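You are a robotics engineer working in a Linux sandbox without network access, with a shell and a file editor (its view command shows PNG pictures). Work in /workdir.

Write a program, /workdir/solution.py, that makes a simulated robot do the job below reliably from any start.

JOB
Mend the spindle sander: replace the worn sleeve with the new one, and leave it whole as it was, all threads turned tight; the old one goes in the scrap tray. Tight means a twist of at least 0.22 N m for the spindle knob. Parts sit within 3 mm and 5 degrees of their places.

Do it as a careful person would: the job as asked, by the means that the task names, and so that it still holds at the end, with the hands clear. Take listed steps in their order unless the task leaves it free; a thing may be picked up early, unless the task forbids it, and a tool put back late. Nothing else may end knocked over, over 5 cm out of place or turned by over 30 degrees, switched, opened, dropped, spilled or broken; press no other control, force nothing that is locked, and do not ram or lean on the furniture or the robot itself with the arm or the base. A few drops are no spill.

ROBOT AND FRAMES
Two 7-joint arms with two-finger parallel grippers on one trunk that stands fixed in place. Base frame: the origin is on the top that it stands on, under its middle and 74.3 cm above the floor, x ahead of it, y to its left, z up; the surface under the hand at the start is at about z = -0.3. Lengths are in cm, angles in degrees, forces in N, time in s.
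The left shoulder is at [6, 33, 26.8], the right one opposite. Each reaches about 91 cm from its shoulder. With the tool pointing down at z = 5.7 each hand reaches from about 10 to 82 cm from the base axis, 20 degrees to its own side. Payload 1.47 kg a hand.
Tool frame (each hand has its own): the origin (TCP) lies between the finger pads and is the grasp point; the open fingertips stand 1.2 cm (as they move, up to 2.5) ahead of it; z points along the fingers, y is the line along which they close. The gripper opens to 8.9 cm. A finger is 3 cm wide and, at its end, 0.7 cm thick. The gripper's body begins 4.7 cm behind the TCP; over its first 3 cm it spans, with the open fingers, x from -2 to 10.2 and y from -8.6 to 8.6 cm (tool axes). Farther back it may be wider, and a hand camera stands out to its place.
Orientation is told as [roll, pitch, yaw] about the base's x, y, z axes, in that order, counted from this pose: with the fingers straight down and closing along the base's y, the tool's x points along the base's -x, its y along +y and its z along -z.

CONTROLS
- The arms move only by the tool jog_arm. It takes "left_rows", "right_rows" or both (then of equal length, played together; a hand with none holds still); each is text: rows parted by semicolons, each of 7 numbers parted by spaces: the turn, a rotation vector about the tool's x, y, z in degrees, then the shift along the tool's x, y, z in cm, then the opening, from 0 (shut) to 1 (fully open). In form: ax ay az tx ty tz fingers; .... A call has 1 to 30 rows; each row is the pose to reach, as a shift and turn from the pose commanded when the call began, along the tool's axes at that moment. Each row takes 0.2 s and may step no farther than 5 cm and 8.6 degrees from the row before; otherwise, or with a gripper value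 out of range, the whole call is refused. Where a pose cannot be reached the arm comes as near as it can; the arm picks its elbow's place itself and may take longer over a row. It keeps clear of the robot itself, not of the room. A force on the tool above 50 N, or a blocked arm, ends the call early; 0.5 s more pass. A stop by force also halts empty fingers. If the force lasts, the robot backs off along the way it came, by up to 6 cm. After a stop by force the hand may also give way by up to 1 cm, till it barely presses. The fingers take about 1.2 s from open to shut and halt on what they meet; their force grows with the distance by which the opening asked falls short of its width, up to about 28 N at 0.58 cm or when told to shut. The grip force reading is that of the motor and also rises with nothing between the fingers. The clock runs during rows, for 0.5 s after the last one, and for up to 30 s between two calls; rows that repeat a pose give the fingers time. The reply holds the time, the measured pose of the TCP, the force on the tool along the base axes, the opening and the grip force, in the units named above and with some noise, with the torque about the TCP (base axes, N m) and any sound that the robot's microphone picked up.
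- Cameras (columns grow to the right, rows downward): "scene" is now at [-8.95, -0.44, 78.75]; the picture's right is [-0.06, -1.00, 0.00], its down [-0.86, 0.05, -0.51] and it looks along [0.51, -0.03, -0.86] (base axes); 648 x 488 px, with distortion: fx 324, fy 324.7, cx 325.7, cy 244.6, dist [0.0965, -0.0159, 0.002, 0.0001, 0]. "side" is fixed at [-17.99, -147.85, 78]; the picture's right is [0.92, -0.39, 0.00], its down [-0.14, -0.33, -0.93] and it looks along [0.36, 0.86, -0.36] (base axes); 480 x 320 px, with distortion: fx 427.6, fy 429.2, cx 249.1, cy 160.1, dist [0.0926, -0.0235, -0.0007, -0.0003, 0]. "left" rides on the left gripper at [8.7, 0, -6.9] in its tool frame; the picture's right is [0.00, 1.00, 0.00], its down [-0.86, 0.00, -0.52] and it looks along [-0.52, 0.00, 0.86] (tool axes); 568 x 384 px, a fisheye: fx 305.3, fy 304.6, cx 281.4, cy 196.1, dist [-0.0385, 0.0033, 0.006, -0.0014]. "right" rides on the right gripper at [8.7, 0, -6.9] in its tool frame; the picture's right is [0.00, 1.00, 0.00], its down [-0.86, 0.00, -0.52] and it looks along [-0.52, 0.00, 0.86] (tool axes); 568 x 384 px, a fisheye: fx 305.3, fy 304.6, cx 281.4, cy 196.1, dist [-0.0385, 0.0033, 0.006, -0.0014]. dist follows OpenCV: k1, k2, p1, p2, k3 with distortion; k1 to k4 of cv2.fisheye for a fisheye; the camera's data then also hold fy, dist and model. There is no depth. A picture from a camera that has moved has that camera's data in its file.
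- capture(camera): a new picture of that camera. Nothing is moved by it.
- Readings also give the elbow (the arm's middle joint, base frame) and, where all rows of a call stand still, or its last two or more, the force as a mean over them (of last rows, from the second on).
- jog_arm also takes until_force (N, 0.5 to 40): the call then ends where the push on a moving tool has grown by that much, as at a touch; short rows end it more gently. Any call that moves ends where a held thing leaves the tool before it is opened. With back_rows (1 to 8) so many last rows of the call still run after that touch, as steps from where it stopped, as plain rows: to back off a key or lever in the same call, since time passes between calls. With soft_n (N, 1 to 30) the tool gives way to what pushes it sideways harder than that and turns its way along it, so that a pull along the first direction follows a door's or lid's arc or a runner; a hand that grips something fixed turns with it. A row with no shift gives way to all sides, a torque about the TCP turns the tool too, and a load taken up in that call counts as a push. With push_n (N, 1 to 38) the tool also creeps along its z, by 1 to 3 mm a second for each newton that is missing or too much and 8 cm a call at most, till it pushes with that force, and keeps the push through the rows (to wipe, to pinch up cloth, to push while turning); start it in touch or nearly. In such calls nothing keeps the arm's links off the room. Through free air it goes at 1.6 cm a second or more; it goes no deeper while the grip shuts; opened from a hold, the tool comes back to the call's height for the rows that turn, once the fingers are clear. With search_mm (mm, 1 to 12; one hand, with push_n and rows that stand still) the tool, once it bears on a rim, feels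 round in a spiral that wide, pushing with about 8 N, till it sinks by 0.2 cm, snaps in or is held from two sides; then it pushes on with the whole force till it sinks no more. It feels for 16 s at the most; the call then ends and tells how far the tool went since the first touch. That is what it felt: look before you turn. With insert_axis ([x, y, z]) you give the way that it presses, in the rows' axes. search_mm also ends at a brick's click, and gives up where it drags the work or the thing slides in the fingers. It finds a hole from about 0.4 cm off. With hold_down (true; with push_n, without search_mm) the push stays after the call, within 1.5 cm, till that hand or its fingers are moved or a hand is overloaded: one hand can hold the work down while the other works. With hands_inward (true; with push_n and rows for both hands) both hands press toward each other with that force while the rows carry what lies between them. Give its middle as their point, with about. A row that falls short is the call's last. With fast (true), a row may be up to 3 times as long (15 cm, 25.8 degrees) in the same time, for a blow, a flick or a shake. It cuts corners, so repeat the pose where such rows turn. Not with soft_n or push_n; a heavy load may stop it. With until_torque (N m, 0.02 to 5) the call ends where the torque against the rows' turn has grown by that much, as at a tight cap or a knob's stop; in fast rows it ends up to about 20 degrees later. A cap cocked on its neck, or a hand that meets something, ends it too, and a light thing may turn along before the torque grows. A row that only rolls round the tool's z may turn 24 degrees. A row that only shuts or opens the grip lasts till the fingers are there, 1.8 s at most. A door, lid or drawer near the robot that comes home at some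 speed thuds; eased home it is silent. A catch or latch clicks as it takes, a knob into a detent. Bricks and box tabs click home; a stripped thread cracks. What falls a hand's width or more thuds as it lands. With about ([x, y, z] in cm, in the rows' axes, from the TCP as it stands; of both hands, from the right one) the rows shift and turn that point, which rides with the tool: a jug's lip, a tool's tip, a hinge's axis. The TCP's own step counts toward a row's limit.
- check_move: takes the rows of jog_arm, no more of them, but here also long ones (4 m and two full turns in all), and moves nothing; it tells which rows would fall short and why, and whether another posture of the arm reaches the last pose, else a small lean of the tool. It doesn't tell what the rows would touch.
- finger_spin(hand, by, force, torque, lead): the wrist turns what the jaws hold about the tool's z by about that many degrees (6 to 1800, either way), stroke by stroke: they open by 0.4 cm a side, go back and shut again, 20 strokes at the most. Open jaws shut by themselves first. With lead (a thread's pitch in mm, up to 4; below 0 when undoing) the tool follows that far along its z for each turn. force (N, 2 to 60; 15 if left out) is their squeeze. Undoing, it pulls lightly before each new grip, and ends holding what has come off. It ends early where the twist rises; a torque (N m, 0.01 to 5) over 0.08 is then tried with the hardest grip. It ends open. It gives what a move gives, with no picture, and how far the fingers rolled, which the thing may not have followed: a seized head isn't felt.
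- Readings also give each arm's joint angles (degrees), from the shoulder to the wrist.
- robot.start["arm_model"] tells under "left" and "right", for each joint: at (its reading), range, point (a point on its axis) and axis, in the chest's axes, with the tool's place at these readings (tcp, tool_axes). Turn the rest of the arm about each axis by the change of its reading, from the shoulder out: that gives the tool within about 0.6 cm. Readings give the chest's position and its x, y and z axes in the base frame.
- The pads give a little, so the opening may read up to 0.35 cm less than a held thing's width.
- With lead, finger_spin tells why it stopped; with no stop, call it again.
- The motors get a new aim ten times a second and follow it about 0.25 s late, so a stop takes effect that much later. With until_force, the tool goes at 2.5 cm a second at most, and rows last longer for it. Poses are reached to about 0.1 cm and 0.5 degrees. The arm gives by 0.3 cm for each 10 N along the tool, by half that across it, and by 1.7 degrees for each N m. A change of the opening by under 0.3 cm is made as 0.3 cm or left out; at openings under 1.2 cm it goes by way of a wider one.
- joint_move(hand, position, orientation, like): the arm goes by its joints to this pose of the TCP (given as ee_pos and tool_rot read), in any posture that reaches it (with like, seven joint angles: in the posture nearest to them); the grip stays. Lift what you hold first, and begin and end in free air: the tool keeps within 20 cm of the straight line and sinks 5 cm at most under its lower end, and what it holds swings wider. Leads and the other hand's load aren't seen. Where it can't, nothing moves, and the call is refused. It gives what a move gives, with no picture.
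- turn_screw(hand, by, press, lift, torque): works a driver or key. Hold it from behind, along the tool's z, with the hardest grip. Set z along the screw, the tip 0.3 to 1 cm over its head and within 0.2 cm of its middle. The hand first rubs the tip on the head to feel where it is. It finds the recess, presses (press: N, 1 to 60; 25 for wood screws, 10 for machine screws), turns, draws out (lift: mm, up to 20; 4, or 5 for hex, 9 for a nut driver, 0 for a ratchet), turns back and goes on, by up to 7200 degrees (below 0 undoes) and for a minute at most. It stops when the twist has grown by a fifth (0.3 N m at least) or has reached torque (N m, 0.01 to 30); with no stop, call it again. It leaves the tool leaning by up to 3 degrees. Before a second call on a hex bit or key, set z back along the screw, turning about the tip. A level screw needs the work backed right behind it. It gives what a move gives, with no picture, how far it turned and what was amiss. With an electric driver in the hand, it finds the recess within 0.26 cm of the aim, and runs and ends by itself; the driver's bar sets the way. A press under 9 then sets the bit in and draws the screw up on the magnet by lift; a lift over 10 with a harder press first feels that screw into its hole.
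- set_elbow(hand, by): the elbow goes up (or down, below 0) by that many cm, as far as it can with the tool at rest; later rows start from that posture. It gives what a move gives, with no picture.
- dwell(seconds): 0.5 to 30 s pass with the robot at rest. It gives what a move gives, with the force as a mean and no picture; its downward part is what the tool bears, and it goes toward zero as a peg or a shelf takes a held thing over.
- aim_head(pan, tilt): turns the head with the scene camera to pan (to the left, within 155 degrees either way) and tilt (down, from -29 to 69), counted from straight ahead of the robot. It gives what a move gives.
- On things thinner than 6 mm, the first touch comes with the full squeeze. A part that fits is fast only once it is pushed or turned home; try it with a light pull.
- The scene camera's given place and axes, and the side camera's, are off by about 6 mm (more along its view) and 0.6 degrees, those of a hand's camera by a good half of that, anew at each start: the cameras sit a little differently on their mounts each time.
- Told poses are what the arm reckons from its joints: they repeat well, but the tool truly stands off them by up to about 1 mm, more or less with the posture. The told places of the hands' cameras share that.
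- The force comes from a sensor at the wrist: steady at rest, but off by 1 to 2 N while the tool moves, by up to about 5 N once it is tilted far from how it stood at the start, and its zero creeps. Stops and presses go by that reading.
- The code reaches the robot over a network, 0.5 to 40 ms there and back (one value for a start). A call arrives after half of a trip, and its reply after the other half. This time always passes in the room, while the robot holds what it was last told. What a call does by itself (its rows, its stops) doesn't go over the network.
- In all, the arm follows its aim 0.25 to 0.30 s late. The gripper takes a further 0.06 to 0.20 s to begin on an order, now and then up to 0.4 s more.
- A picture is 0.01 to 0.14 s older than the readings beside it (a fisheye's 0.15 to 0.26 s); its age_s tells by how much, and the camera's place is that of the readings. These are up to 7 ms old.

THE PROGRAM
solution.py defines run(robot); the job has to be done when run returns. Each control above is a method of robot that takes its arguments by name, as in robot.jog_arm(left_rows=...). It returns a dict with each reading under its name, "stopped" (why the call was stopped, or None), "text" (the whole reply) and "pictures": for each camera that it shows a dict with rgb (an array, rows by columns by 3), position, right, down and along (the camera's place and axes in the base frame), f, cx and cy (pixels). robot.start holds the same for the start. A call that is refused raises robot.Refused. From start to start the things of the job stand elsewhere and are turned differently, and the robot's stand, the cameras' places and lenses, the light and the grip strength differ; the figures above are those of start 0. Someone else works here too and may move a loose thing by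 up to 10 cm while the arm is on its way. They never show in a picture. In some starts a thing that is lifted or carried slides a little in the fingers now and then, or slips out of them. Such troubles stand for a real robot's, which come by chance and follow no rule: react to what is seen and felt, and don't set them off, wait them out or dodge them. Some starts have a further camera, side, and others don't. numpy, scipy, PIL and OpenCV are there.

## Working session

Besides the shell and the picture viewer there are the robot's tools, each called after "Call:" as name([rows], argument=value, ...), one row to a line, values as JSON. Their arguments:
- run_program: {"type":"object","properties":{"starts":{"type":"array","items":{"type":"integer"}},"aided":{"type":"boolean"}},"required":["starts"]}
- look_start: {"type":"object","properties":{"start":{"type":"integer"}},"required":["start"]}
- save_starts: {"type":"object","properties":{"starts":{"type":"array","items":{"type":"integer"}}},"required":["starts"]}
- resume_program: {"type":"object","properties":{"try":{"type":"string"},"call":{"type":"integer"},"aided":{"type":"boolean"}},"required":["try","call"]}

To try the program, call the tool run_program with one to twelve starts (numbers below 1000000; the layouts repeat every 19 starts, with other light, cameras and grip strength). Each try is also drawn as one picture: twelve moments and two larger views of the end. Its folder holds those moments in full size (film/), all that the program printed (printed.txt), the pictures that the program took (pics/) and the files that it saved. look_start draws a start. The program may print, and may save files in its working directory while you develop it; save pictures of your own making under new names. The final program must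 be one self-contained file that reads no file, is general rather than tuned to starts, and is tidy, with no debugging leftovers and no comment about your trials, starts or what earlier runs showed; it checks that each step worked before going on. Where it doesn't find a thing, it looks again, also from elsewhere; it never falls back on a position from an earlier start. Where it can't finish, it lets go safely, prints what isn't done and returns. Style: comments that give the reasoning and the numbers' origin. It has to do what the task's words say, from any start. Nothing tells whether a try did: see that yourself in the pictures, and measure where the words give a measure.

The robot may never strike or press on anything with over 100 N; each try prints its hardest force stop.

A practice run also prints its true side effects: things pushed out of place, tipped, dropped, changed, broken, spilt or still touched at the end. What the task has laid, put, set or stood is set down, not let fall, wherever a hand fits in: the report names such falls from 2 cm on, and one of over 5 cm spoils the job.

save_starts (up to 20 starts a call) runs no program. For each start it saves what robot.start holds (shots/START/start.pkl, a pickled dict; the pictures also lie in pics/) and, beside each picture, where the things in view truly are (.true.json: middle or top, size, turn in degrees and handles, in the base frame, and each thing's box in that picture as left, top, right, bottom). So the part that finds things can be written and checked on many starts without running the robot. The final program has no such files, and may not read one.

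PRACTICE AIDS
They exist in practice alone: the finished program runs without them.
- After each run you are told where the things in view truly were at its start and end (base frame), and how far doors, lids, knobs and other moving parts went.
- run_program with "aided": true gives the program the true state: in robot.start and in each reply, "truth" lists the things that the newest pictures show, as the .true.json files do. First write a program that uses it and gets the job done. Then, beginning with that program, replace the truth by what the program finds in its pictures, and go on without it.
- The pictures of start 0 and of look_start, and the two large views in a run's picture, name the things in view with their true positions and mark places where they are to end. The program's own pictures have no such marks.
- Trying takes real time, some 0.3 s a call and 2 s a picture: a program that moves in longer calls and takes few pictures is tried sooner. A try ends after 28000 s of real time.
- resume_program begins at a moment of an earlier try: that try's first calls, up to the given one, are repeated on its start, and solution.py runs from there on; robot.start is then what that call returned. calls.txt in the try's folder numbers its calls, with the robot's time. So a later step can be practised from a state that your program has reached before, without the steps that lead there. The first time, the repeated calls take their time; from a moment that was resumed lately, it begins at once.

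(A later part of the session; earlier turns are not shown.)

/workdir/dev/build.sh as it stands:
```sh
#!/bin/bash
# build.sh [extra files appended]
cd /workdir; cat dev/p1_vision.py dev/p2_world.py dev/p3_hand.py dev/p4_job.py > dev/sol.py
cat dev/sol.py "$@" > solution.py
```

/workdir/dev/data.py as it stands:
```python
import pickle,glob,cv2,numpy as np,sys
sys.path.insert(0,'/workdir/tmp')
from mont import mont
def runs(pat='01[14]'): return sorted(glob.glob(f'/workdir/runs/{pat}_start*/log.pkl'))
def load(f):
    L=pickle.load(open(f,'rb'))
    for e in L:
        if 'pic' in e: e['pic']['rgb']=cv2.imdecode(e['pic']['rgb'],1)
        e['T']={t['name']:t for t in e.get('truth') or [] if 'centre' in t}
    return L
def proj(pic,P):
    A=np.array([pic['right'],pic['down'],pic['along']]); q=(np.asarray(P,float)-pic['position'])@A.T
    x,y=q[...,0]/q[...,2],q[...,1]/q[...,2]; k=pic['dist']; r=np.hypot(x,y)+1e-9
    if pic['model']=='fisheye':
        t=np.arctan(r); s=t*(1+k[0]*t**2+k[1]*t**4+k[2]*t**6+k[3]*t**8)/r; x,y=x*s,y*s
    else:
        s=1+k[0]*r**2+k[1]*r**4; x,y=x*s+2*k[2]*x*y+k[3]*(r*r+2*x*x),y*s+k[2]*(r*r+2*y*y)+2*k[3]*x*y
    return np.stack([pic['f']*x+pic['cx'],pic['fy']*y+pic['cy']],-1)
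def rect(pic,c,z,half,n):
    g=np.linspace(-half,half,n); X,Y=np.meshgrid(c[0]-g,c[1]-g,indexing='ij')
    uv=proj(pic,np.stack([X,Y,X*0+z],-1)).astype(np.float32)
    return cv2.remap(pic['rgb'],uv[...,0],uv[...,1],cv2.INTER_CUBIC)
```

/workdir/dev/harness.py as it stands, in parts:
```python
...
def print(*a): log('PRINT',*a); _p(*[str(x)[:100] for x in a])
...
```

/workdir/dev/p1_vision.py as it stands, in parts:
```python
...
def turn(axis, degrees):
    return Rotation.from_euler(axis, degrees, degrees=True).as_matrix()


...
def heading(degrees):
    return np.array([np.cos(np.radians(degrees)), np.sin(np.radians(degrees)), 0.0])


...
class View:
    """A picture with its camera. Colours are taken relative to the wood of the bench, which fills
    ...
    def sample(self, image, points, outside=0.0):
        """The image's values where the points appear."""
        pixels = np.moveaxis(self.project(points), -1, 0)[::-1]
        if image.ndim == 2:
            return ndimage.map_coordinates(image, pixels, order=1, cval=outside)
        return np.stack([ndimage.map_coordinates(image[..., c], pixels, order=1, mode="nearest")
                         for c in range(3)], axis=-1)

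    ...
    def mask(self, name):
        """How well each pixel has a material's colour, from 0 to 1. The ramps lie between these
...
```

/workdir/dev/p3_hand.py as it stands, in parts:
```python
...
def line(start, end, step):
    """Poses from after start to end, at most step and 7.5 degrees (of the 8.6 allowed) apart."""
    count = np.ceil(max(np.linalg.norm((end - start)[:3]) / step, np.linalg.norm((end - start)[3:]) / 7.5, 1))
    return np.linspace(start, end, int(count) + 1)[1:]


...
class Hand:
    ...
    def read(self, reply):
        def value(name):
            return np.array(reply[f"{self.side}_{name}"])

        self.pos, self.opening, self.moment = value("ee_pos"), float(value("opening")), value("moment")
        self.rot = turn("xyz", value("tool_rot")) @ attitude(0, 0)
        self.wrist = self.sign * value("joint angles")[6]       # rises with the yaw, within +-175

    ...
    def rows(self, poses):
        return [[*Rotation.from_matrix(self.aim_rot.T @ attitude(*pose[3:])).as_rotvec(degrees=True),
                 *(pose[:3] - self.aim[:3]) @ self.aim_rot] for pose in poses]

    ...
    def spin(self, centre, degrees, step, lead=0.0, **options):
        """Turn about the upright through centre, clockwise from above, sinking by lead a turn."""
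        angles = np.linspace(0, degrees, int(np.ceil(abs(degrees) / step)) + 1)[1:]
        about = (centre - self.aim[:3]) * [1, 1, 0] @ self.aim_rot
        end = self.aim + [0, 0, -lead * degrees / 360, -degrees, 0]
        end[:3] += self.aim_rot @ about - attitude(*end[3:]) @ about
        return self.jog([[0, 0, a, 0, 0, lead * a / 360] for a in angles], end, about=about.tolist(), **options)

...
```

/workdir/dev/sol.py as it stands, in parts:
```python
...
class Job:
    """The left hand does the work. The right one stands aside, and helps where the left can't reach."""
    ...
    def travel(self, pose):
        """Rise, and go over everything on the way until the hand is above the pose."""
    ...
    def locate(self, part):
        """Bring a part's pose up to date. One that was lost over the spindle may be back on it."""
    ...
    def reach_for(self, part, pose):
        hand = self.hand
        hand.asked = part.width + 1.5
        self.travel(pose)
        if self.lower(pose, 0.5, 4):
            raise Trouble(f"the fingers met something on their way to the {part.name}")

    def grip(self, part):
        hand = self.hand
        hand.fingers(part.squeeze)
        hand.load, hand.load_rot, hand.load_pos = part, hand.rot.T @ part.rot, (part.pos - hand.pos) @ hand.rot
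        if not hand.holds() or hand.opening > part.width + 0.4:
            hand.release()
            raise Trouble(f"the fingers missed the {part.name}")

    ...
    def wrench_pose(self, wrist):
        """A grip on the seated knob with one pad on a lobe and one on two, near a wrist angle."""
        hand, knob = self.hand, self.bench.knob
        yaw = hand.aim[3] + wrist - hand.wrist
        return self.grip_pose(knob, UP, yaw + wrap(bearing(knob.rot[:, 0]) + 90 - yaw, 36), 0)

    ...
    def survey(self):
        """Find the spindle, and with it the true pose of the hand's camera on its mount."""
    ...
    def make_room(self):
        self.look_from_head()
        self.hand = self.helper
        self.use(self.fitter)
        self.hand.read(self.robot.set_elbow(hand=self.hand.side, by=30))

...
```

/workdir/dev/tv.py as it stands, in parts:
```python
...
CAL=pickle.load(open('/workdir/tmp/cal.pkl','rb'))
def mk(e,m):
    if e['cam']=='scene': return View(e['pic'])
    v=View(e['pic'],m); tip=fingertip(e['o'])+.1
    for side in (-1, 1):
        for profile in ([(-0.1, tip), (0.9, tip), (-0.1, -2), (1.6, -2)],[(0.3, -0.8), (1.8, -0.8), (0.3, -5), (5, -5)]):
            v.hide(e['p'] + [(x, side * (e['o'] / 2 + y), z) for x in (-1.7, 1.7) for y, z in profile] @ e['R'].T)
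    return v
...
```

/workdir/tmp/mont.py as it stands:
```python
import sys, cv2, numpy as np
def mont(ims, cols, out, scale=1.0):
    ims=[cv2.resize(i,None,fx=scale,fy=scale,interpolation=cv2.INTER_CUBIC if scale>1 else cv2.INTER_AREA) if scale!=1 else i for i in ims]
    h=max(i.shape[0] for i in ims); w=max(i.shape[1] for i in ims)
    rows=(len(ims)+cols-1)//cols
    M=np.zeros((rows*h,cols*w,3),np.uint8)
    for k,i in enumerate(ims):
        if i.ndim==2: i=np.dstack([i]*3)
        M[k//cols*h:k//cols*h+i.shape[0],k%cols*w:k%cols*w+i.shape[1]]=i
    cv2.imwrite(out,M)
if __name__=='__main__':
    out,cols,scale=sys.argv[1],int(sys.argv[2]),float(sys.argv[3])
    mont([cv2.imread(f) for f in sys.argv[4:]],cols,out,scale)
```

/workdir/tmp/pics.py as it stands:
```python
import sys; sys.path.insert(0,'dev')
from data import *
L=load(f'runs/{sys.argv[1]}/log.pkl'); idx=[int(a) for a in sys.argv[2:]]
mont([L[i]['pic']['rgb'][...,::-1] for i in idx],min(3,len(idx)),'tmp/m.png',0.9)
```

View /workdir/runs/016_start16/film.png

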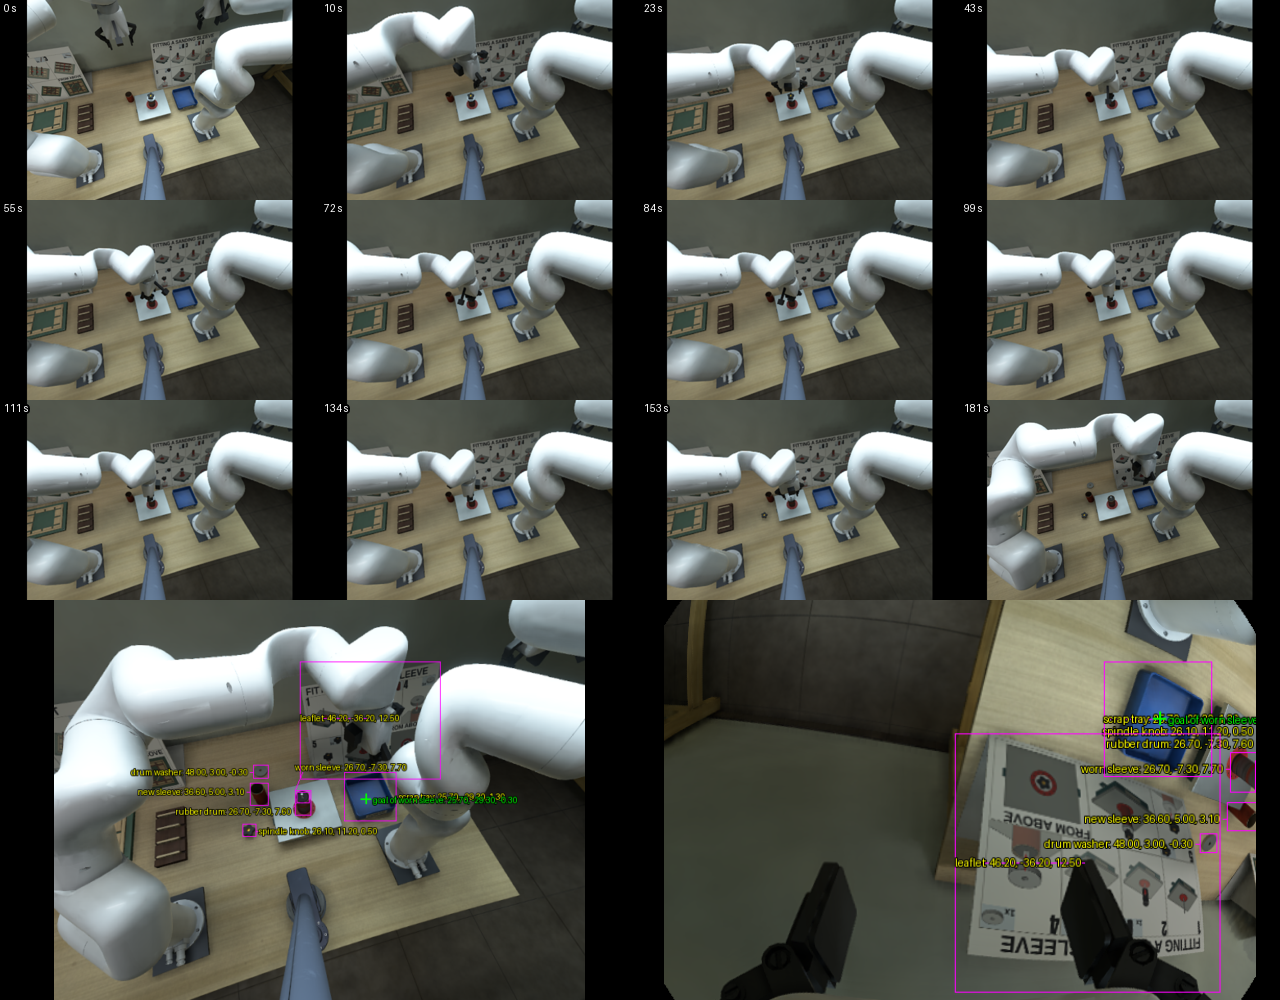

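```bash
cd /workdir && ls runs/016_start1/film; python3 tmp/mont.py tmp/m.png 3 0.8 $(ls runs/016_start1/film/* | tail -3); sed -n '94,95p' runs/016_start16/calls.txt | cut -c1-600; grep -A60 "^screw_on" runs/016_start0/log.txt | grep -v "^  grip" | cut -c1-200 | awk 'NR<14'; grep -c steady runs/016_start0/log.txt; grep push_n runs/016_start0/log.txt | cut -c50-220; tail -22 runs/016_start0/log.txt | cut -c1-150
```

```text
00_0s.png
01_9s.png
02_27s.png
03_47s.png
04_67s.png
05_84s.png
06_102s.png
07_120s.png
08_147s.png
09_179s.png
10_215s.png
11_251s.png
94 176.2 s jog_arm
95 177.3 s jog_arm
screw_on
    205 jog l {'push_n': 3, 'until_torque': 0.15} t=364.4 p=[33.88, 0.42, 16.26] r=[0.2, -0.1, -11.3] f=[2.7, 0.8, 2.4] mz=0.05 o=3.72 g=27.9 q3,7=25,-143  
    206 jog l  t=365.8 p=[33.82, 0.42, 16.1] r=[0.0, -0.2, -10.9] f=[0.2, 0.5, 0.3] mz=0.01 o=5.17 g=0.0 q3,7=25,-143  
    207 jog l  t=369.0 p=[33.84, 0.4, 16.1] r=[0.1, 0.1, -79.4] f=[0.4, 0.2, 0.3] mz=0.0 o=5.17 g=0.0 q3,7=33,148  
    208 jog l  t=369.8 p=[33.8, 0.51, 16.17] r=[0.1, 0.1, -79.7] f=[0.1, 0.6, 0.0] mz=0.0 o=5.17 g=0.2 q3,7=33,148  
    209 jog l  t=371.2 p=[33.82, 0.52, 16.17] r=[0.1, 0.1, -79.7] f=[1.0, 0.7, 0.4] mz=-0.01 o=3.67 g=27.6 q3,7=33,148  
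    210 jog l {'push_n': 3, 'until_torque': 0.15} t=379.6 p=[33.94, 0.4, 16.08] r=[0.1, 0.0, -11.5] f=[2.4, 2.2, 4.6] mz=0.05 o=3.67 g=27.7 q3,7=23,-143  
    211 jog l  t=381.2 p=[33.94, 0.4, 16.08] r=[0.1, 0.0, -11.5] f=[0.2, 0.3, 0.3] mz=0.02 o=5.04 g=0.1 q3,7=23,-143  
    212 jog l  t=384.4 p=[33.85, 0.36, 15.91] r=[0.1, -0.1, -83.4] f=[0.1, 0.3, 0.3] mz=0.01 o=5.04 g=0.1 q3,7=31,145  
    213 jog l  t=385.1 p=[33.76, 0.51, 16.1] r=[0.1, -0.1, -83.6] f=[0.1, 0.3, 0.2] mz=0.02 o=5.04 g=0.0 q3,7=30,144  
    214 jog l  t=387.1 p=[33.8, 0.52, 16.12] r=[0.2, -0.1, -83.6] f=[3.1, -0.2, 0.2] mz=0.0 o=3.67 g=27.5 q3,7=30,144  
    215 jog l {'push_n': 3, 'until_torque': 0.15} t=392.7 p=[33.92, 0.39, 16.03] r=[0.1, -0.2, -11.8] f=[3.1, 1.1, 2.5] mz=0.05 o=3.67 g=27.3 q3,7=22,-143  
    216 jog l  t=393.9 p=[33.85, 0.38, 15.96] r=[0.1, -0.2, -11.8] f=[0.1, 0.3, 0.2] mz=0.02 o=5.04 g=0.0 q3,7=22,-143  
84
.4 p=[34.1, 0.61, 11.1] r=[0.1, -0.3, 148.7] f=[0.3, -0.5, 0.4] mz=0.01 o=4.12 g=10.6 q3,7=30,19 stopped in row 3 (left hand): it sank and bears again, or is held from two
 t=364.4 p=[33.88, 0.42, 16.26] r=[0.2, -0.1, -11.3] f=[2.7, 0.8, 2.4] mz=0.05 o=3.72 g=27.9 q3,7=25,-143  
 t=379.6 p=[33.94, 0.4, 16.08] r=[0.1, 0.0, -11.5] f=[2.4, 2.2, 4.6] mz=0.05 o=3.67 g=27.7 q3,7=23,-143  
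 t=392.7 p=[33.92, 0.39, 16.03] r=[0.1, -0.2, -11.8] f=[3.1, 1.1, 2.5] mz=0.05 o=3.67 g=27.3 q3,7=22,-143  
 t=406.2 p=[33.88, 0.4, 15.94] r=[-0.1, 0.1, -12.0] f=[0.6, 1.5, 3.3] mz=0.05 o=3.67 g=28.0 q3,7=21,-144  
 t=419.2 p=[33.94, 0.39, 15.83] r=[0.0, 0.0, -12.1] f=[-0.3, 2.4, 5.1] mz=0.06 o=3.67 g=27.4 q3,7=21,-144  
 t=432.5 p=[33.94, 0.4, 15.64] r=[-0.3, 0.0, -12.3] f=[0.4, 0.5, 3.4] mz=0.05 o=3.67 g=27.8 q3,7=20,-144  
 t=442.0 p=[34.06, 0.64, 15.71] r=[0.0, 0.1, 151.1] f=[1.4, 0.1, 0.9] mz=-0.24 o=3.67 g=27.7 q3,7=24,19 stopped in row 12 (left hand): the torque grew by the amount asked;
 t=470.5 p=[33.84, 0.62, 15.73] r=[0.2, 0.1, -105.9] f=[0.4, 0.3, 0.3] mz=-0.09 o=3.72 g=27.2 q3,7=27,122 stopped in row 2 (left hand): the torque grew by the amount asked
 t=520.6 p=[33.81, 0.5, 15.7] r=[0.1, -0.1, -71.3] f=[0.8, 0.5, 0.2] mz=-0.05 o=3.72 g=28.1 q3,7=28,157 stopped in row 2 (left hand): the torque grew by the amount asked; 
 t=652.3 p=[34.03, 0.48, 15.69] r=[0.2, -0.1, -100.9] f=[-2.3, 1.7, 2.5] mz=-0.23 o=3.76 g=26.9 q3,7=27,127 stopped in row 3 (left hand): the torque grew by the amount ask
 t=749.7 p=[33.99, 0.62, 15.66] r=[0.4, -0.1, -102.7] f=[2.2, 0.0, 0.0] mz=-0.38 o=3.8 g=27.7 q3,7=27,125 stopped in row 2 (left hand): the torque grew by the amount asked
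 t=874.6 p=[33.89, 0.52, 15.71] r=[0.3, -0.5, -67.1] f=[-1.4, 0.9, 1.2] mz=-0.21 o=3.8 g=27.9 q3,7=28,161 stopped in row 2 (left hand): the torque grew by the amount asked
    699 jog l  t=900.0 p=[33.88, 0.37, 15.67] r=[0.1, -0.5, -75.1] f=[-2.7, -3.3, -0.2] mz=0.42 o=3.76 g=27.6 q3,7=28,153  
  steady_twist 0.2
    704 jog l  t=904.9 p=[33.88, 0.37, 15.68] r=[0.3, -0.7, -76.6] f=[-3.4, -2.7, 0.0] mz=0.32 o=3.72 g=27.8 q3,7=28,151  
  steady_twist -0.14
    709 jog l  t=909.9 p=[33.87, 0.33, 15.66] r=[0.2, -0.7, -78.4] f=[-3.0, -3.5, -0.1] mz=0.36 o=3.72 g=28.1 q3,7=28,149  
  steady_twist 0.11
    714 jog l  t=914.8 p=[33.86, 0.33, 15.66] r=[0.1, -0.5, -79.6] f=[-2.4, -5.3, -0.1] mz=0.41 o=3.67 g=27.8 q3,7=28,148  
  steady_twist 0.08
    719 jog l  t=919.7 p=[33.85, 0.36, 15.67] r=[0.2, -0.6, -80.9] f=[-2.9, -4.9, 0.1] mz=0.6 o=3.67 g=27.6 q3,7=28,147  
  steady_twist 0.31
    724 jog l  t=924.6 p=[33.85, 0.37, 15.65] r=[0.2, -0.6, -82.0] f=[-3.4, -2.8, 0.6] mz=0.54 o=3.67 g=28.3 q3,7=28,146  
  steady_twist 0.24
    729 jog l  t=929.5 p=[33.85, 0.38, 15.67] r=[0.2, -0.4, -83.5] f=[-3.1, -3.6, -0.1] mz=0.72 o=3.72 g=27.8 q3,7=28,144  
  steady_twist 0.51
    734 jog l  t=934.9 p=[33.97, 0.5, 15.72] r=[0.4, -0.4, -84.7] f=[0.3, -0.1, -0.2] mz=0.01 o=5.17 g=0.2 q3,7=28,143  
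    735 jog l  t=937.9 p=[33.98, 0.52, 18.43] r=[0.5, 0.4, -149.9] f=[0.1, 0.5, -0.3] mz=0.01 o=5.17 g=0.0 q3,7=24,77  
    736 jog l  t=940.9 p=[33.97, 0.54, 19.68] r=[-0.1, 0.7, 131.1] f=[0.0, 0.1, 0.2] mz=0.01 o=5.17 g=0.0 q3,7=21,-2  
    738 pic#31 left
  locate knob seated=True sup=([0.83], 1) z=13.09 yaw=45
PRINT The sander has its new sleeve and the knob is tight; the worn sleeve is in the scrap tray.
    739 jog l  t=943.4 p=[33.91, 0.55, 27.7] r=[-0.1, 0.7, 131.2] f=[0.3, 0.1, -0.2] mz=0.01 o=5.17 g=0.0 q3,7=20,-3  
cpu 5.501056657
```

View /workdir/tmp/m.png

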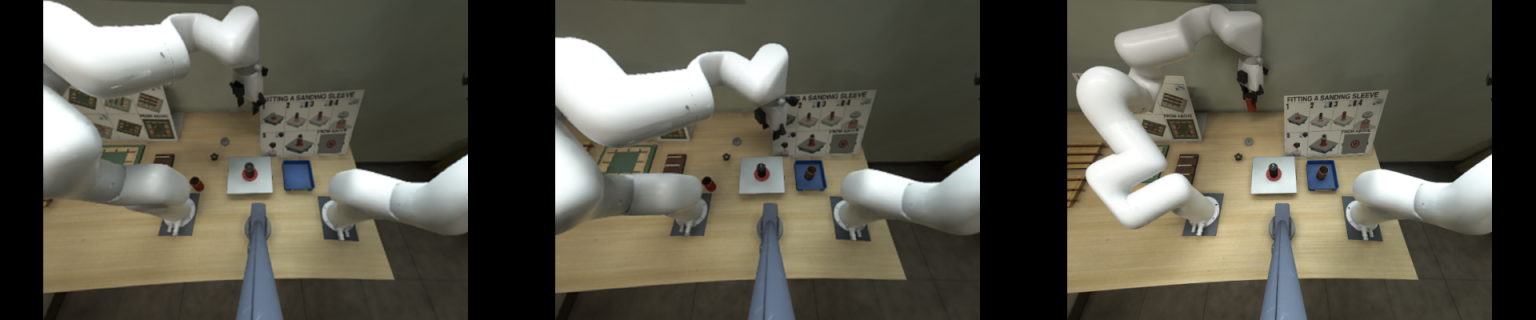

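```bash
cd /workdir && grep -A75 "t=442.0" runs/016_start0/log.txt | sed -E 's/.* ([0-9]+) jog.*r=\[[^,]*,[^,]*, ([^]]*)\].*(mz=[^ ]*) (o=[^ ]*).*/\1 \2 \3 \4/' | tr '\n' '|' | cut -c1-2200; echo; cat > tmp/t12.py <<'E'
import sys; sys.path.insert(0,'dev')
from tv import *
import json
ims=[]
for i in range(19):
    s=pickle.load(open(f'shots/{i}/start.pkl','rb')); T={t['name']:t for t in json.load(open(glob.glob(f'shots/{i}/pics/*scene.true.json')[0]))['things'] if 'centre' in t}
    v=View(s['pictures']['scene']); c=np.array([*T['drum washer']['centre'][:2],-.5]); R=turn('z',T['drum washer']['yaw']+90)
    P=c+np.array([[d,14,0] for d in range(20,60)])@R.T
    r,y,l=[v.sample(a,P) for a in (v.red,v.yellow,v.light)]; k=np.argmin(np.diff(l+r))
    print(i,'edge',20+k,'wall',[round(float(np.median(a[k+3:k+12])),2) for a in (r,y,l)],'wood',[round(float(np.median(a[max(0,k-8):k-1])),2) for a in (r,y,l)],end=' || ' if i%2==0 else '\n')
for f in runs()[:12:2]:
    L=load(f); v=mk(L[1],CAL[f][0]); im=v.picture['rgb'][...,::-1].copy(); im[...,0]=np.where(v.mask('wood')>.5,255,im[...,0]); ims.append(im)
mont(ims,3,'tmp/m.png',0.8)
E
python3 tmp/t12.py 2>&1 | grep -v Warn
```

```text
235 151.1 mz=-0.24 o=3.67|236 150.3 mz=0.27 o=3.67|237 148.9 mz=0.21 o=3.67|238 147.4 mz=0.08 o=3.67|239 145.9 mz=0.11 o=3.67|240 144.0 mz=0.11 o=3.67|241 142.5 mz=0.06 o=3.67|242 141.1 mz=0.08 o=3.67|243 139.6 mz=0.12 o=3.67|244 138.1 mz=0.08 o=3.67|245 136.6 mz=0.06 o=3.72|246 135.1 mz=0.1 o=3.72|247 133.6 mz=0.11 o=3.72|248 132.2 mz=0.11 o=3.72|249 130.7 mz=0.14 o=3.72|250 129.3 mz=0.11 o=3.72|251 127.7 mz=0.14 o=3.72|252 126.1 mz=0.14 o=3.72|253 124.8 mz=0.14 o=3.72|254 123.2 mz=0.16 o=3.72|255 121.7 mz=0.16 o=3.72|256 120.4 mz=0.15 o=3.72|257 118.5 mz=0.18 o=3.72|258 117.2 mz=0.15 o=3.72|259 115.9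 mz=0.15 o=3.72|260 114.3 mz=0.13 o=3.72|261 114.0 mz=0.0 o=5.17|262 -101.4 mz=0.0 o=5.17|263 -101.7 mz=0.0 o=5.17|264 -101.7 mz=-0.01 o=3.72|  grip knob sup=([], 0) in=[-0.05, 0.14, 1.62]|265 -105.9 mz=-0.09 o=3.72|266 -106.7 mz=0.2 o=3.72|267 -108.2 mz=0.16 o=3.72|268 -109.6 mz=0.18 o=3.72|269 -111.2 mz=0.18 o=3.72|270 -112.7 mz=0.22 o=3.72|271 -114.2 mz=0.24 o=3.72|272 -115.7 mz=0.23 o=3.72|273 -117.1 mz=0.22 o=3.72|274 -118.8 mz=0.22 o=3.72|275 -120.2 mz=0.23 o=3.72|276 -121.9 mz=0.26 o=3.72|277 -123.0 mz=0.22 o=3.72|278 -124.9 mz=0.25 o=3.72|279 -126.1 mz=0.22 o=3.72|280 -127.8 mz=0.26 o=3.72|281 -129.0 mz=0.23 o=3.72|282 -130.7 mz=0.26 o=3.72|283 -131.9 mz=0.29 o=3.72|  steady_twist 0.12|288 -133.5 mz=0.34 o=3.72|  steady_twist 0.12|293 -135.0 mz=0.27 o=3.72|294 -136.7 mz=0.28 o=3.72|295 -138.1 mz=0.32 o=3.72|  steady_twist 0.14|300 -139.4 mz=0.31 o=3.72|  steady_twist 0.15|305 -140.8 mz=0.41 o=3.72|  steady_twist 0.13|310 -142.3 mz=0.39 o=3.72|  steady_twist 0.12|315 -143.2 mz=0.01 o=5.17|316 -70.5 mz=0.01 o=5.17|317 -70.7 mz=0.01 o=5.17|318 -70.7 mz=-0.01 o=3.72|  grip knob sup=([], 0) in=[-0.02, 0.15, 1.59]|319 -71.3 mz=-0.05 o=3.72|320 -71.6 mz=0.35 o=3.72|  steady_twist 0.13|325 -73.3 mz=0.42 o=3.72|  steady_twist 0.14|330 -74.6 mz=0.32 o=3.72|  steady_twist 0.14|335 -76.1 mz=0.39 o=3.72|

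  return _methods._mean(a, axis=axis, dtype=dtype,
  ret = ret.dtype.type(ret / rcount)
0 edge 41 wall [-0.06, -0.09, -0.35] wood [0.05, 0.02, -0.27] || 1 edge 40 wall [-0.05, -0.07, -0.29] wood [0.05, 0.05, -0.29]
2 edge 42 wall [-0.08, -0.09, -0.26] wood [0.03, 0.01, -0.13] || 3 edge 42 wall [-0.06, -0.06, -0.31] wood [0.05, 0.07, -0.37]
4 edge 58 wall [nan, nan, nan] wood [-0.1, -0.16, -1.58] || 5 edge 38 wall [-0.03, -0.05, -0.17] wood [0.09, 0.07, -0.09]
6 edge 20 wall [0.07, 0.07, -0.24] wood [0.05, 0.03, -0.28] || 7 edge 40 wall [-0.05, -0.08, -0.29] wood [0.05, 0.03, -0.15]
8 edge 26 wall [0.07, 0.07, -0.15] wood [0.41, 0.15, -0.71] || 9 edge 40 wall [-0.05, -0.08, -0.28] wood [0.06, 0.04, -0.26]
10 edge 42 wall [-0.05, -0.06, -0.21] wood [0.04, 0.06, -0.13] || 11 edge 40 wall [-0.03, -0.07, -0.25] wood [0.08, 0.04, -0.19]
12 edge 39 wall [-0.07, -0.08, -0.36] wood [0.04, 0.05, -0.44] || 13 edge 41 wall [-0.06, -0.09, -0.38] wood [0.05, 0.04, -0.38]
14 edge 58 wall [nan, nan, nan] wood [-0.08, -0.1, -0.35] || 15 edge 41 wall [-0.05, -0.07, -0.35] wood [0.06, 0.05, -0.31]
16 edge 39 wall [-0.05, -0.05, -0.55] wood [0.06, 0.04, -0.48] || 17 edge 42 wall [-0.06, -0.08, -0.31] wood [0.06, 0.04, -0.25]
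18 edge 42 wall [-0.06, -0.07, -0.27] wood [0.05, 0.06, -0.28] || 
```

View /workdir/tmp/m.png

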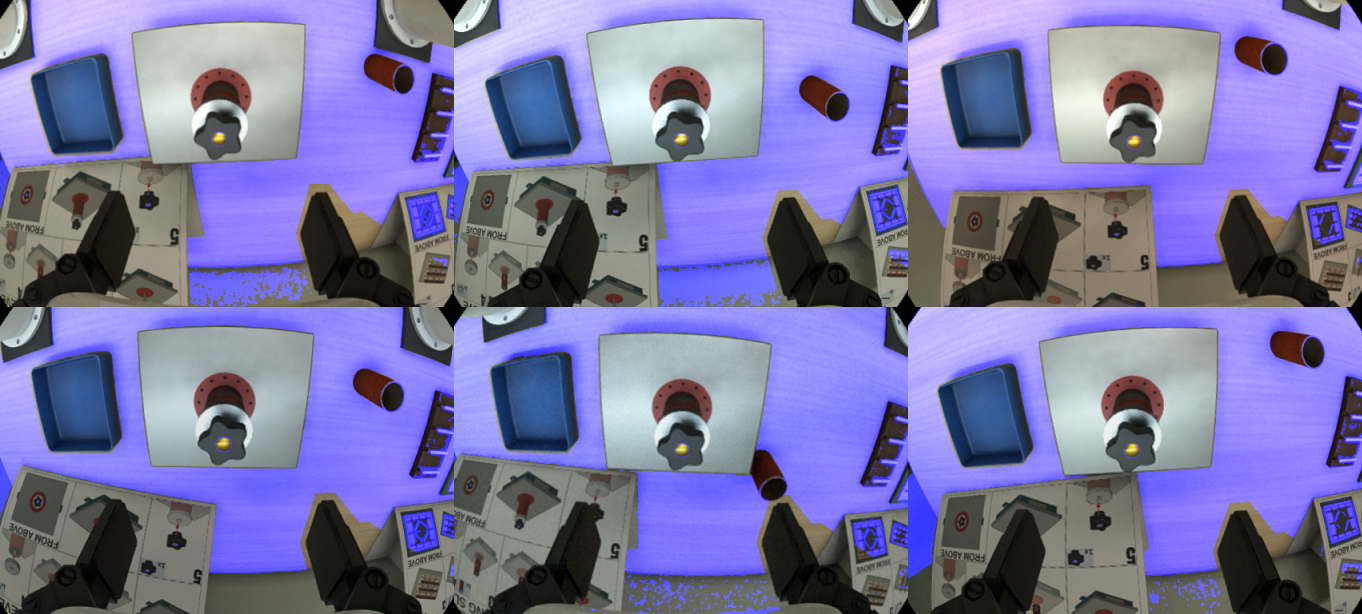

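```bash
cd /workdir && cat > dev/x1.py <<'E'
def _run(robot):
    job=Job(robot); job.make_room(); job.survey(); b=job.bench; k=b.knob; h=job.hand
    job.locate(k); job.reach_for(k,job.wrench_pose(0)); job.grip(k)
    def yaw(): robot.capture(camera='left'); return _TR['spindle knob']['yaw']
    def dw():
        o=[]
        for _ in range(5): h.read(robot.dwell(seconds=0.5)); o.append(float(h.moment[2]))
        return o
    def steps(n,d):
        o=[]
        for _ in range(n): h.spin(b.sander.pos,d,8); o.append(float(h.moment[2]))
        _p(d,o,'dwell',dw(),'yaw',yaw(),h.opening)
    _p(yaw()); steps(4,-1)
    for _ in range(3): steps(10,-4)
    for _ in range(6): steps(10,4)
E
dev/build.sh dev/harness.py dev/x1.py
```

```text
(no output)
```

Call:
run_program(starts=[0,5], aided=true)

```text
start 0: the program ran to its end; ended at 189 s after 194 calls; force stops 0; side effects: sleeve knob is still touched; picture: runs/017_start0/film.png
truly, at the start (base frame, cm): new sleeve middle [37.9, 17.8, 3.5], turned 21.0 degrees; drum washer middle [34.0, 0.5, 12.3], turned -91.0 degrees; spindle knob middle [34.0, 0.4, 14.0], turned -91.0 degrees; worn sleeve middle [34.0, 0.5, 8.1], turned -91.0 degrees; scrap tray top [33.7, -21.5, 0.1], turned -91.0 degrees; leaflet middle [56.5, -19.7, 13.0], turned -85.0 degrees; scrap tray middle [33.7, -21.5, 1.7], turned -91.0 degrees
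truly, at the end (base frame, cm): new sleeve middle [37.9, 17.8, 3.5], turned 21.0 degrees; drum washer middle [34.0, 0.5, 12.3], turned -100.0 degrees; spindle knob middle [33.8, 0.5, 14.0], turned 175.0 degrees; worn sleeve middle [34.0, 0.5, 8.1], turned -96.0 degrees; scrap tray top [33.7, -21.5, 0.1], turned -91.0 degrees; scrap tray middle [33.7, -21.5, 1.7], turned -91.0 degrees; leaflet middle [56.5, -19.7, 13.0], turned -85.0 degrees; pale diagonal middle [36.3, 42.0, 1.6], turned -91.0 degrees; pale diagonal middle [31.8, 42.1, 1.6], turned -91.0 degrees; pale diagonal middle [40.8, 41.9, 1.6], turned -91.0 degrees; diagonal holder middle [38.5, 42.0, 0.5], turned -91.0 degrees
-91.0
-1 [-0.05, -0.06, -0.07, -0.07] dwell [-0.02, -0.02, -0.02, -0.02, -0.03] yaw -87.0 3.67
-4 [-0.04, -0.06, -0.04, -0.01, -0.03, -0.02, -0.02, -0.01, 0.0, -0.01] dwell [0.01, 0.0, 0.01, 0.01, 0.0] yaw -47.0 3.67
-4 [-0.01, -0.01, 0.0, -0.01, -0.03, 0.0, -0.02, -0.02, -0.02, -0.02] dwell [0.0, -0.01, 0.0, 0.0, 0.0] yaw -7.0 3.67
-4 [-0.01, -0.02, -0.03, -0.03, -0.02, -0.02, -0.02, -0.03, -0.02, -0.02] dwell [-0.02, -0.02, -0.02, -0.02, -0.01] yaw 33.0 3.67
4 [0.05, 0.04, 0.04, 0.04, 0.04, 0.04, 0.05, 0.05, 0.05, 0.04] dwell [0.03, 0.03, 0.03, 0.03, 0.02] yaw -7.0 3.67
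4 [0.05, 0.03, 0.04, 0.05, 0.05, 0.05, 0.03, 0.04, 0.03, 0.02] dwell [0.01, 0.01, 0.01, 0.01, 0.0] yaw -47.0 3.67
4 [0.05, 0.03, 0.04, 0.04, 0.05, 0.07, 0.06, 0.07, 0.08, 0.11] dwell [0.07, 0.07, 0.07, 0.06, 0.05] yaw -86.0 3.67
4 [0.1, 0.11, 0.14, 0.15, 0.16, 0.16, 0.18, 0.2, 0.19, 0.22] dwell [0.15, 0.1, 0.09, 0.09, 0.08] yaw -126.0 3.67
4 [0.23, 0.24, 0.25, 0.29, 0.36, 0.39, 0.39, 0.42, 0.44, 0.53] dwell [0.25, 0.08, 0.02, 0.1, 0.1] yaw -165.0 3.67
4 [0.57, 0.58, 0.58, 0.69, 0.74, 0.6, 0.29, 0.54, 0.57, 0.56] dwell [0.18, 0.18, 0.19, 0.08, -0.13] yaw 175.0 3.8

start 5: the program ran to its end; ended at 183 s after 194 calls; force stops 0; side effects: sleeve knob is still touched; picture: runs/017_start5/film.png
truly, at the start (base frame, cm): new sleeve middle [25.2, 20.8, 3.4], turned -116.0 degrees; drum washer middle [34.5, -0.3, 12.2], turned -86.0 degrees; spindle knob middle [34.5, -0.5, 13.9], turned -86.0 degrees; worn sleeve middle [34.5, -0.3, 8.0], turned -86.0 degrees; scrap tray top [36.0, -22.3, 0.0], turned -86.0 degrees; scrap tray middle [36.0, -22.3, 1.6], turned -86.0 degrees; leaflet middle [58.6, -19.1, 12.8], turned -81.0 degrees
truly, at the end (base frame, cm): new sleeve middle [25.2, 20.8, 3.4], turned -116.0 degrees; drum washer middle [34.5, -0.3, 12.2], turned -92.0 degrees; spindle knob middle [34.4, -0.3, 13.9], turned -179.0 degrees; worn sleeve middle [34.5, -0.3, 8.0], turned -89.0 degrees; scrap tray top [36.0, -22.3, 0.0], turned -86.0 degrees; scrap tray middle [36.0, -22.3, 1.6], turned -86.0 degrees; leaflet middle [58.6, -19.1, 12.8], turned -81.0 degrees; pale diagonal middle [33.4, 41.2, 1.5], turned -86.0 degrees; pale diagonal middle [28.9, 40.9, 1.5], turned -86.0 degrees; pale diagonal middle [37.9, 41.5,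 1.5], turned -86.0 degrees; diagonal holder middle [35.7, 41.4, 0.4], turned -86.0 degrees
-86.0
-1 [-0.09, -0.08, -0.09, -0.1] dwell [-0.06, -0.04, -0.04, -0.04, -0.03] yaw -82.0 3.68
-4 [-0.05, -0.04, -0.05, -0.05, -0.05, -0.03, -0.02, -0.02, -0.03, -0.03] dwell [-0.02, -0.03, -0.02, -0.02, -0.02] yaw -42.0 3.68
-4 [-0.03, -0.04, -0.04, -0.01, -0.04, -0.02, -0.03, -0.04, -0.03, -0.02] dwell [0.0, -0.01, 0.0, 0.0, -0.01] yaw -2.0 3.68
-4 [-0.03, -0.01, -0.03, 0.0, -0.05, -0.01, -0.04, -0.04, -0.05, -0.04] dwell [-0.04, -0.04, -0.04, -0.04, -0.04] yaw 38.0 3.68
4 [0.02, 0.02, 0.01, 0.01, 0.02, 0.02, 0.02, 0.02, 0.0, 0.01] dwell [0.01, 0.01, 0.01, 0.01, 0.0] yaw -2.0 3.68
4 [-0.03, 0.01, 0.02, 0.0, 0.03, -0.03, 0.01, 0.01, 0.02, 0.02] dwell [-0.01, -0.01, -0.01, -0.01, -0.01] yaw -42.0 3.68
4 [0.0, 0.02, 0.01, 0.01, -0.01, 0.04, 0.02, 0.05, 0.04, 0.04] dwell [0.04, 0.05, 0.04, 0.03, 0.04] yaw -82.0 3.68
4 [0.07, 0.08, 0.09, 0.12, 0.13, 0.04, 0.04, 0.03, 0.02, 0.02] dwell [-0.03, -0.01, 0.01, 0.02, 0.02] yaw -122.0 3.68
4 [0.04, 0.04, 0.03, 0.03, 0.04, 0.05, 0.34, 0.23, 0.36, 0.26] dwell [0.14, 0.16, 0.1, 0.12, 0.15] yaw -160.0 3.72
4 [0.47, 0.5, 0.61, 0.75, 0.74, 0.23, 0.56, 0.55, 0.54, 0.47] dwell [0.04, -0.04, -0.04, -0.06, -0.07] yaw -179.0 3.8
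```

```bash
cd /workdir
cat > dev/x1.py <<'E'
def _run(robot):
    job=Job(robot)
    for p in (-75,75): robot.r.aim_head(pan=p,tilt=35); robot.capture(camera='scene')
    robot.r.aim_head(pan=0,tilt=60)
    L,R=job.fitter,job.helper
    for az,r in ((-50,38),(-85,33),(-70,45),(-70,52)):
        job.hand=R; job.travel(np.array([*(R.shoulder+r*heading(az))[:2],34,az+290,0])); out=[]
        for p in ((26,-25,28),(26,-29,24),(22,-29,24),(18,-27,24),(22,-29,7),(18,-25,7),(14,-18,3)):
            for yaw in (0,110):
                pose=np.array([*p,yaw,0.]); way=line(L.aim,pose,10)[::-3][::-1]
                t=robot.r.check_move(left_rows=";".join(" ".join(f"{v:.3f}" for v in (*row, 0.7)) for row in L.rows(way)))['text']
                out.append(int(t.startswith('every')))
                if not out[-1]: last=t
        _p(az,r,robot.dwell(seconds=.5)['right_elbow'],out)
    _p(last[:500])
E
dev/build.sh dev/harness.py dev/x1.py
```

```text
(no output)
```

Call:
run_program(starts=[16], aided=true)

```text
start 16: the program ran to its end; ended at 26 s after 70 calls; force stops 0; side effects: none; picture: runs/018_start16/film.png
truly, at the start (base frame, cm): new sleeve middle [36.6, 5.0, 3.1], turned 69.0 degrees; drum washer middle [26.7, -7.3, 11.9], turned -93.0 degrees; spindle knob middle [26.7, -7.5, 13.6], turned -93.0 degrees; worn sleeve middle [26.7, -7.3, 7.7], turned -93.0 degrees; scrap tray top [25.7, -29.3, -0.3], turned -93.0 degrees; leaflet middle [46.2, -36.2, 12.5], turned -96.0 degrees; scrap tray middle [25.7, -29.3, 1.3], turned -93.0 degrees
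truly, at the end (base frame, cm): new sleeve middle [36.6, 5.0, 3.1], turned 69.0 degrees; drum washer middle [26.7, -7.3, 11.9], turned -93.0 degrees; spindle knob middle [26.7, -7.5, 13.6], turned -93.0 degrees; worn sleeve middle [26.7, -7.3, 7.7], turned -93.0 degrees; scrap tray top [25.7, -29.3, -0.3], turned -93.0 degrees
-50 38 [2.69, -29.71, 56.2] [0, 1, 0, 1, 0, 0, 0, 0, 0, 1, 0, 0, 0, 0]
-85 33 [0.41, -24.19, 54.7] [0, 1, 0, 1, 0, 0, 0, 0, 0, 0, 0, 0, 1, 1]
-70 45 [6.21, -35.51, 56.49] [0, 1, 0, 1, 0, 0, 0, 0, 0, 0, 0, 0, 1, 1]
-70 52 [10.1, -41.61, 55.0] [0, 0, 0, 0, 0, 0, 0, 0, 0, 0, 0, 0, 1, 1]
left hand would fall short: row 5 (row 5: the arm would meet the other arm; short by 5.2 cm and 12.0 degrees; no clear posture reaches the last pose from here; it does with the tool turned by [-14.0, 6.0, 0.0] degrees about the base axes)
```

```bash
cd /workdir && python3 tmp/pics.py 018_start16 0 1
```

```text
(no output)
```

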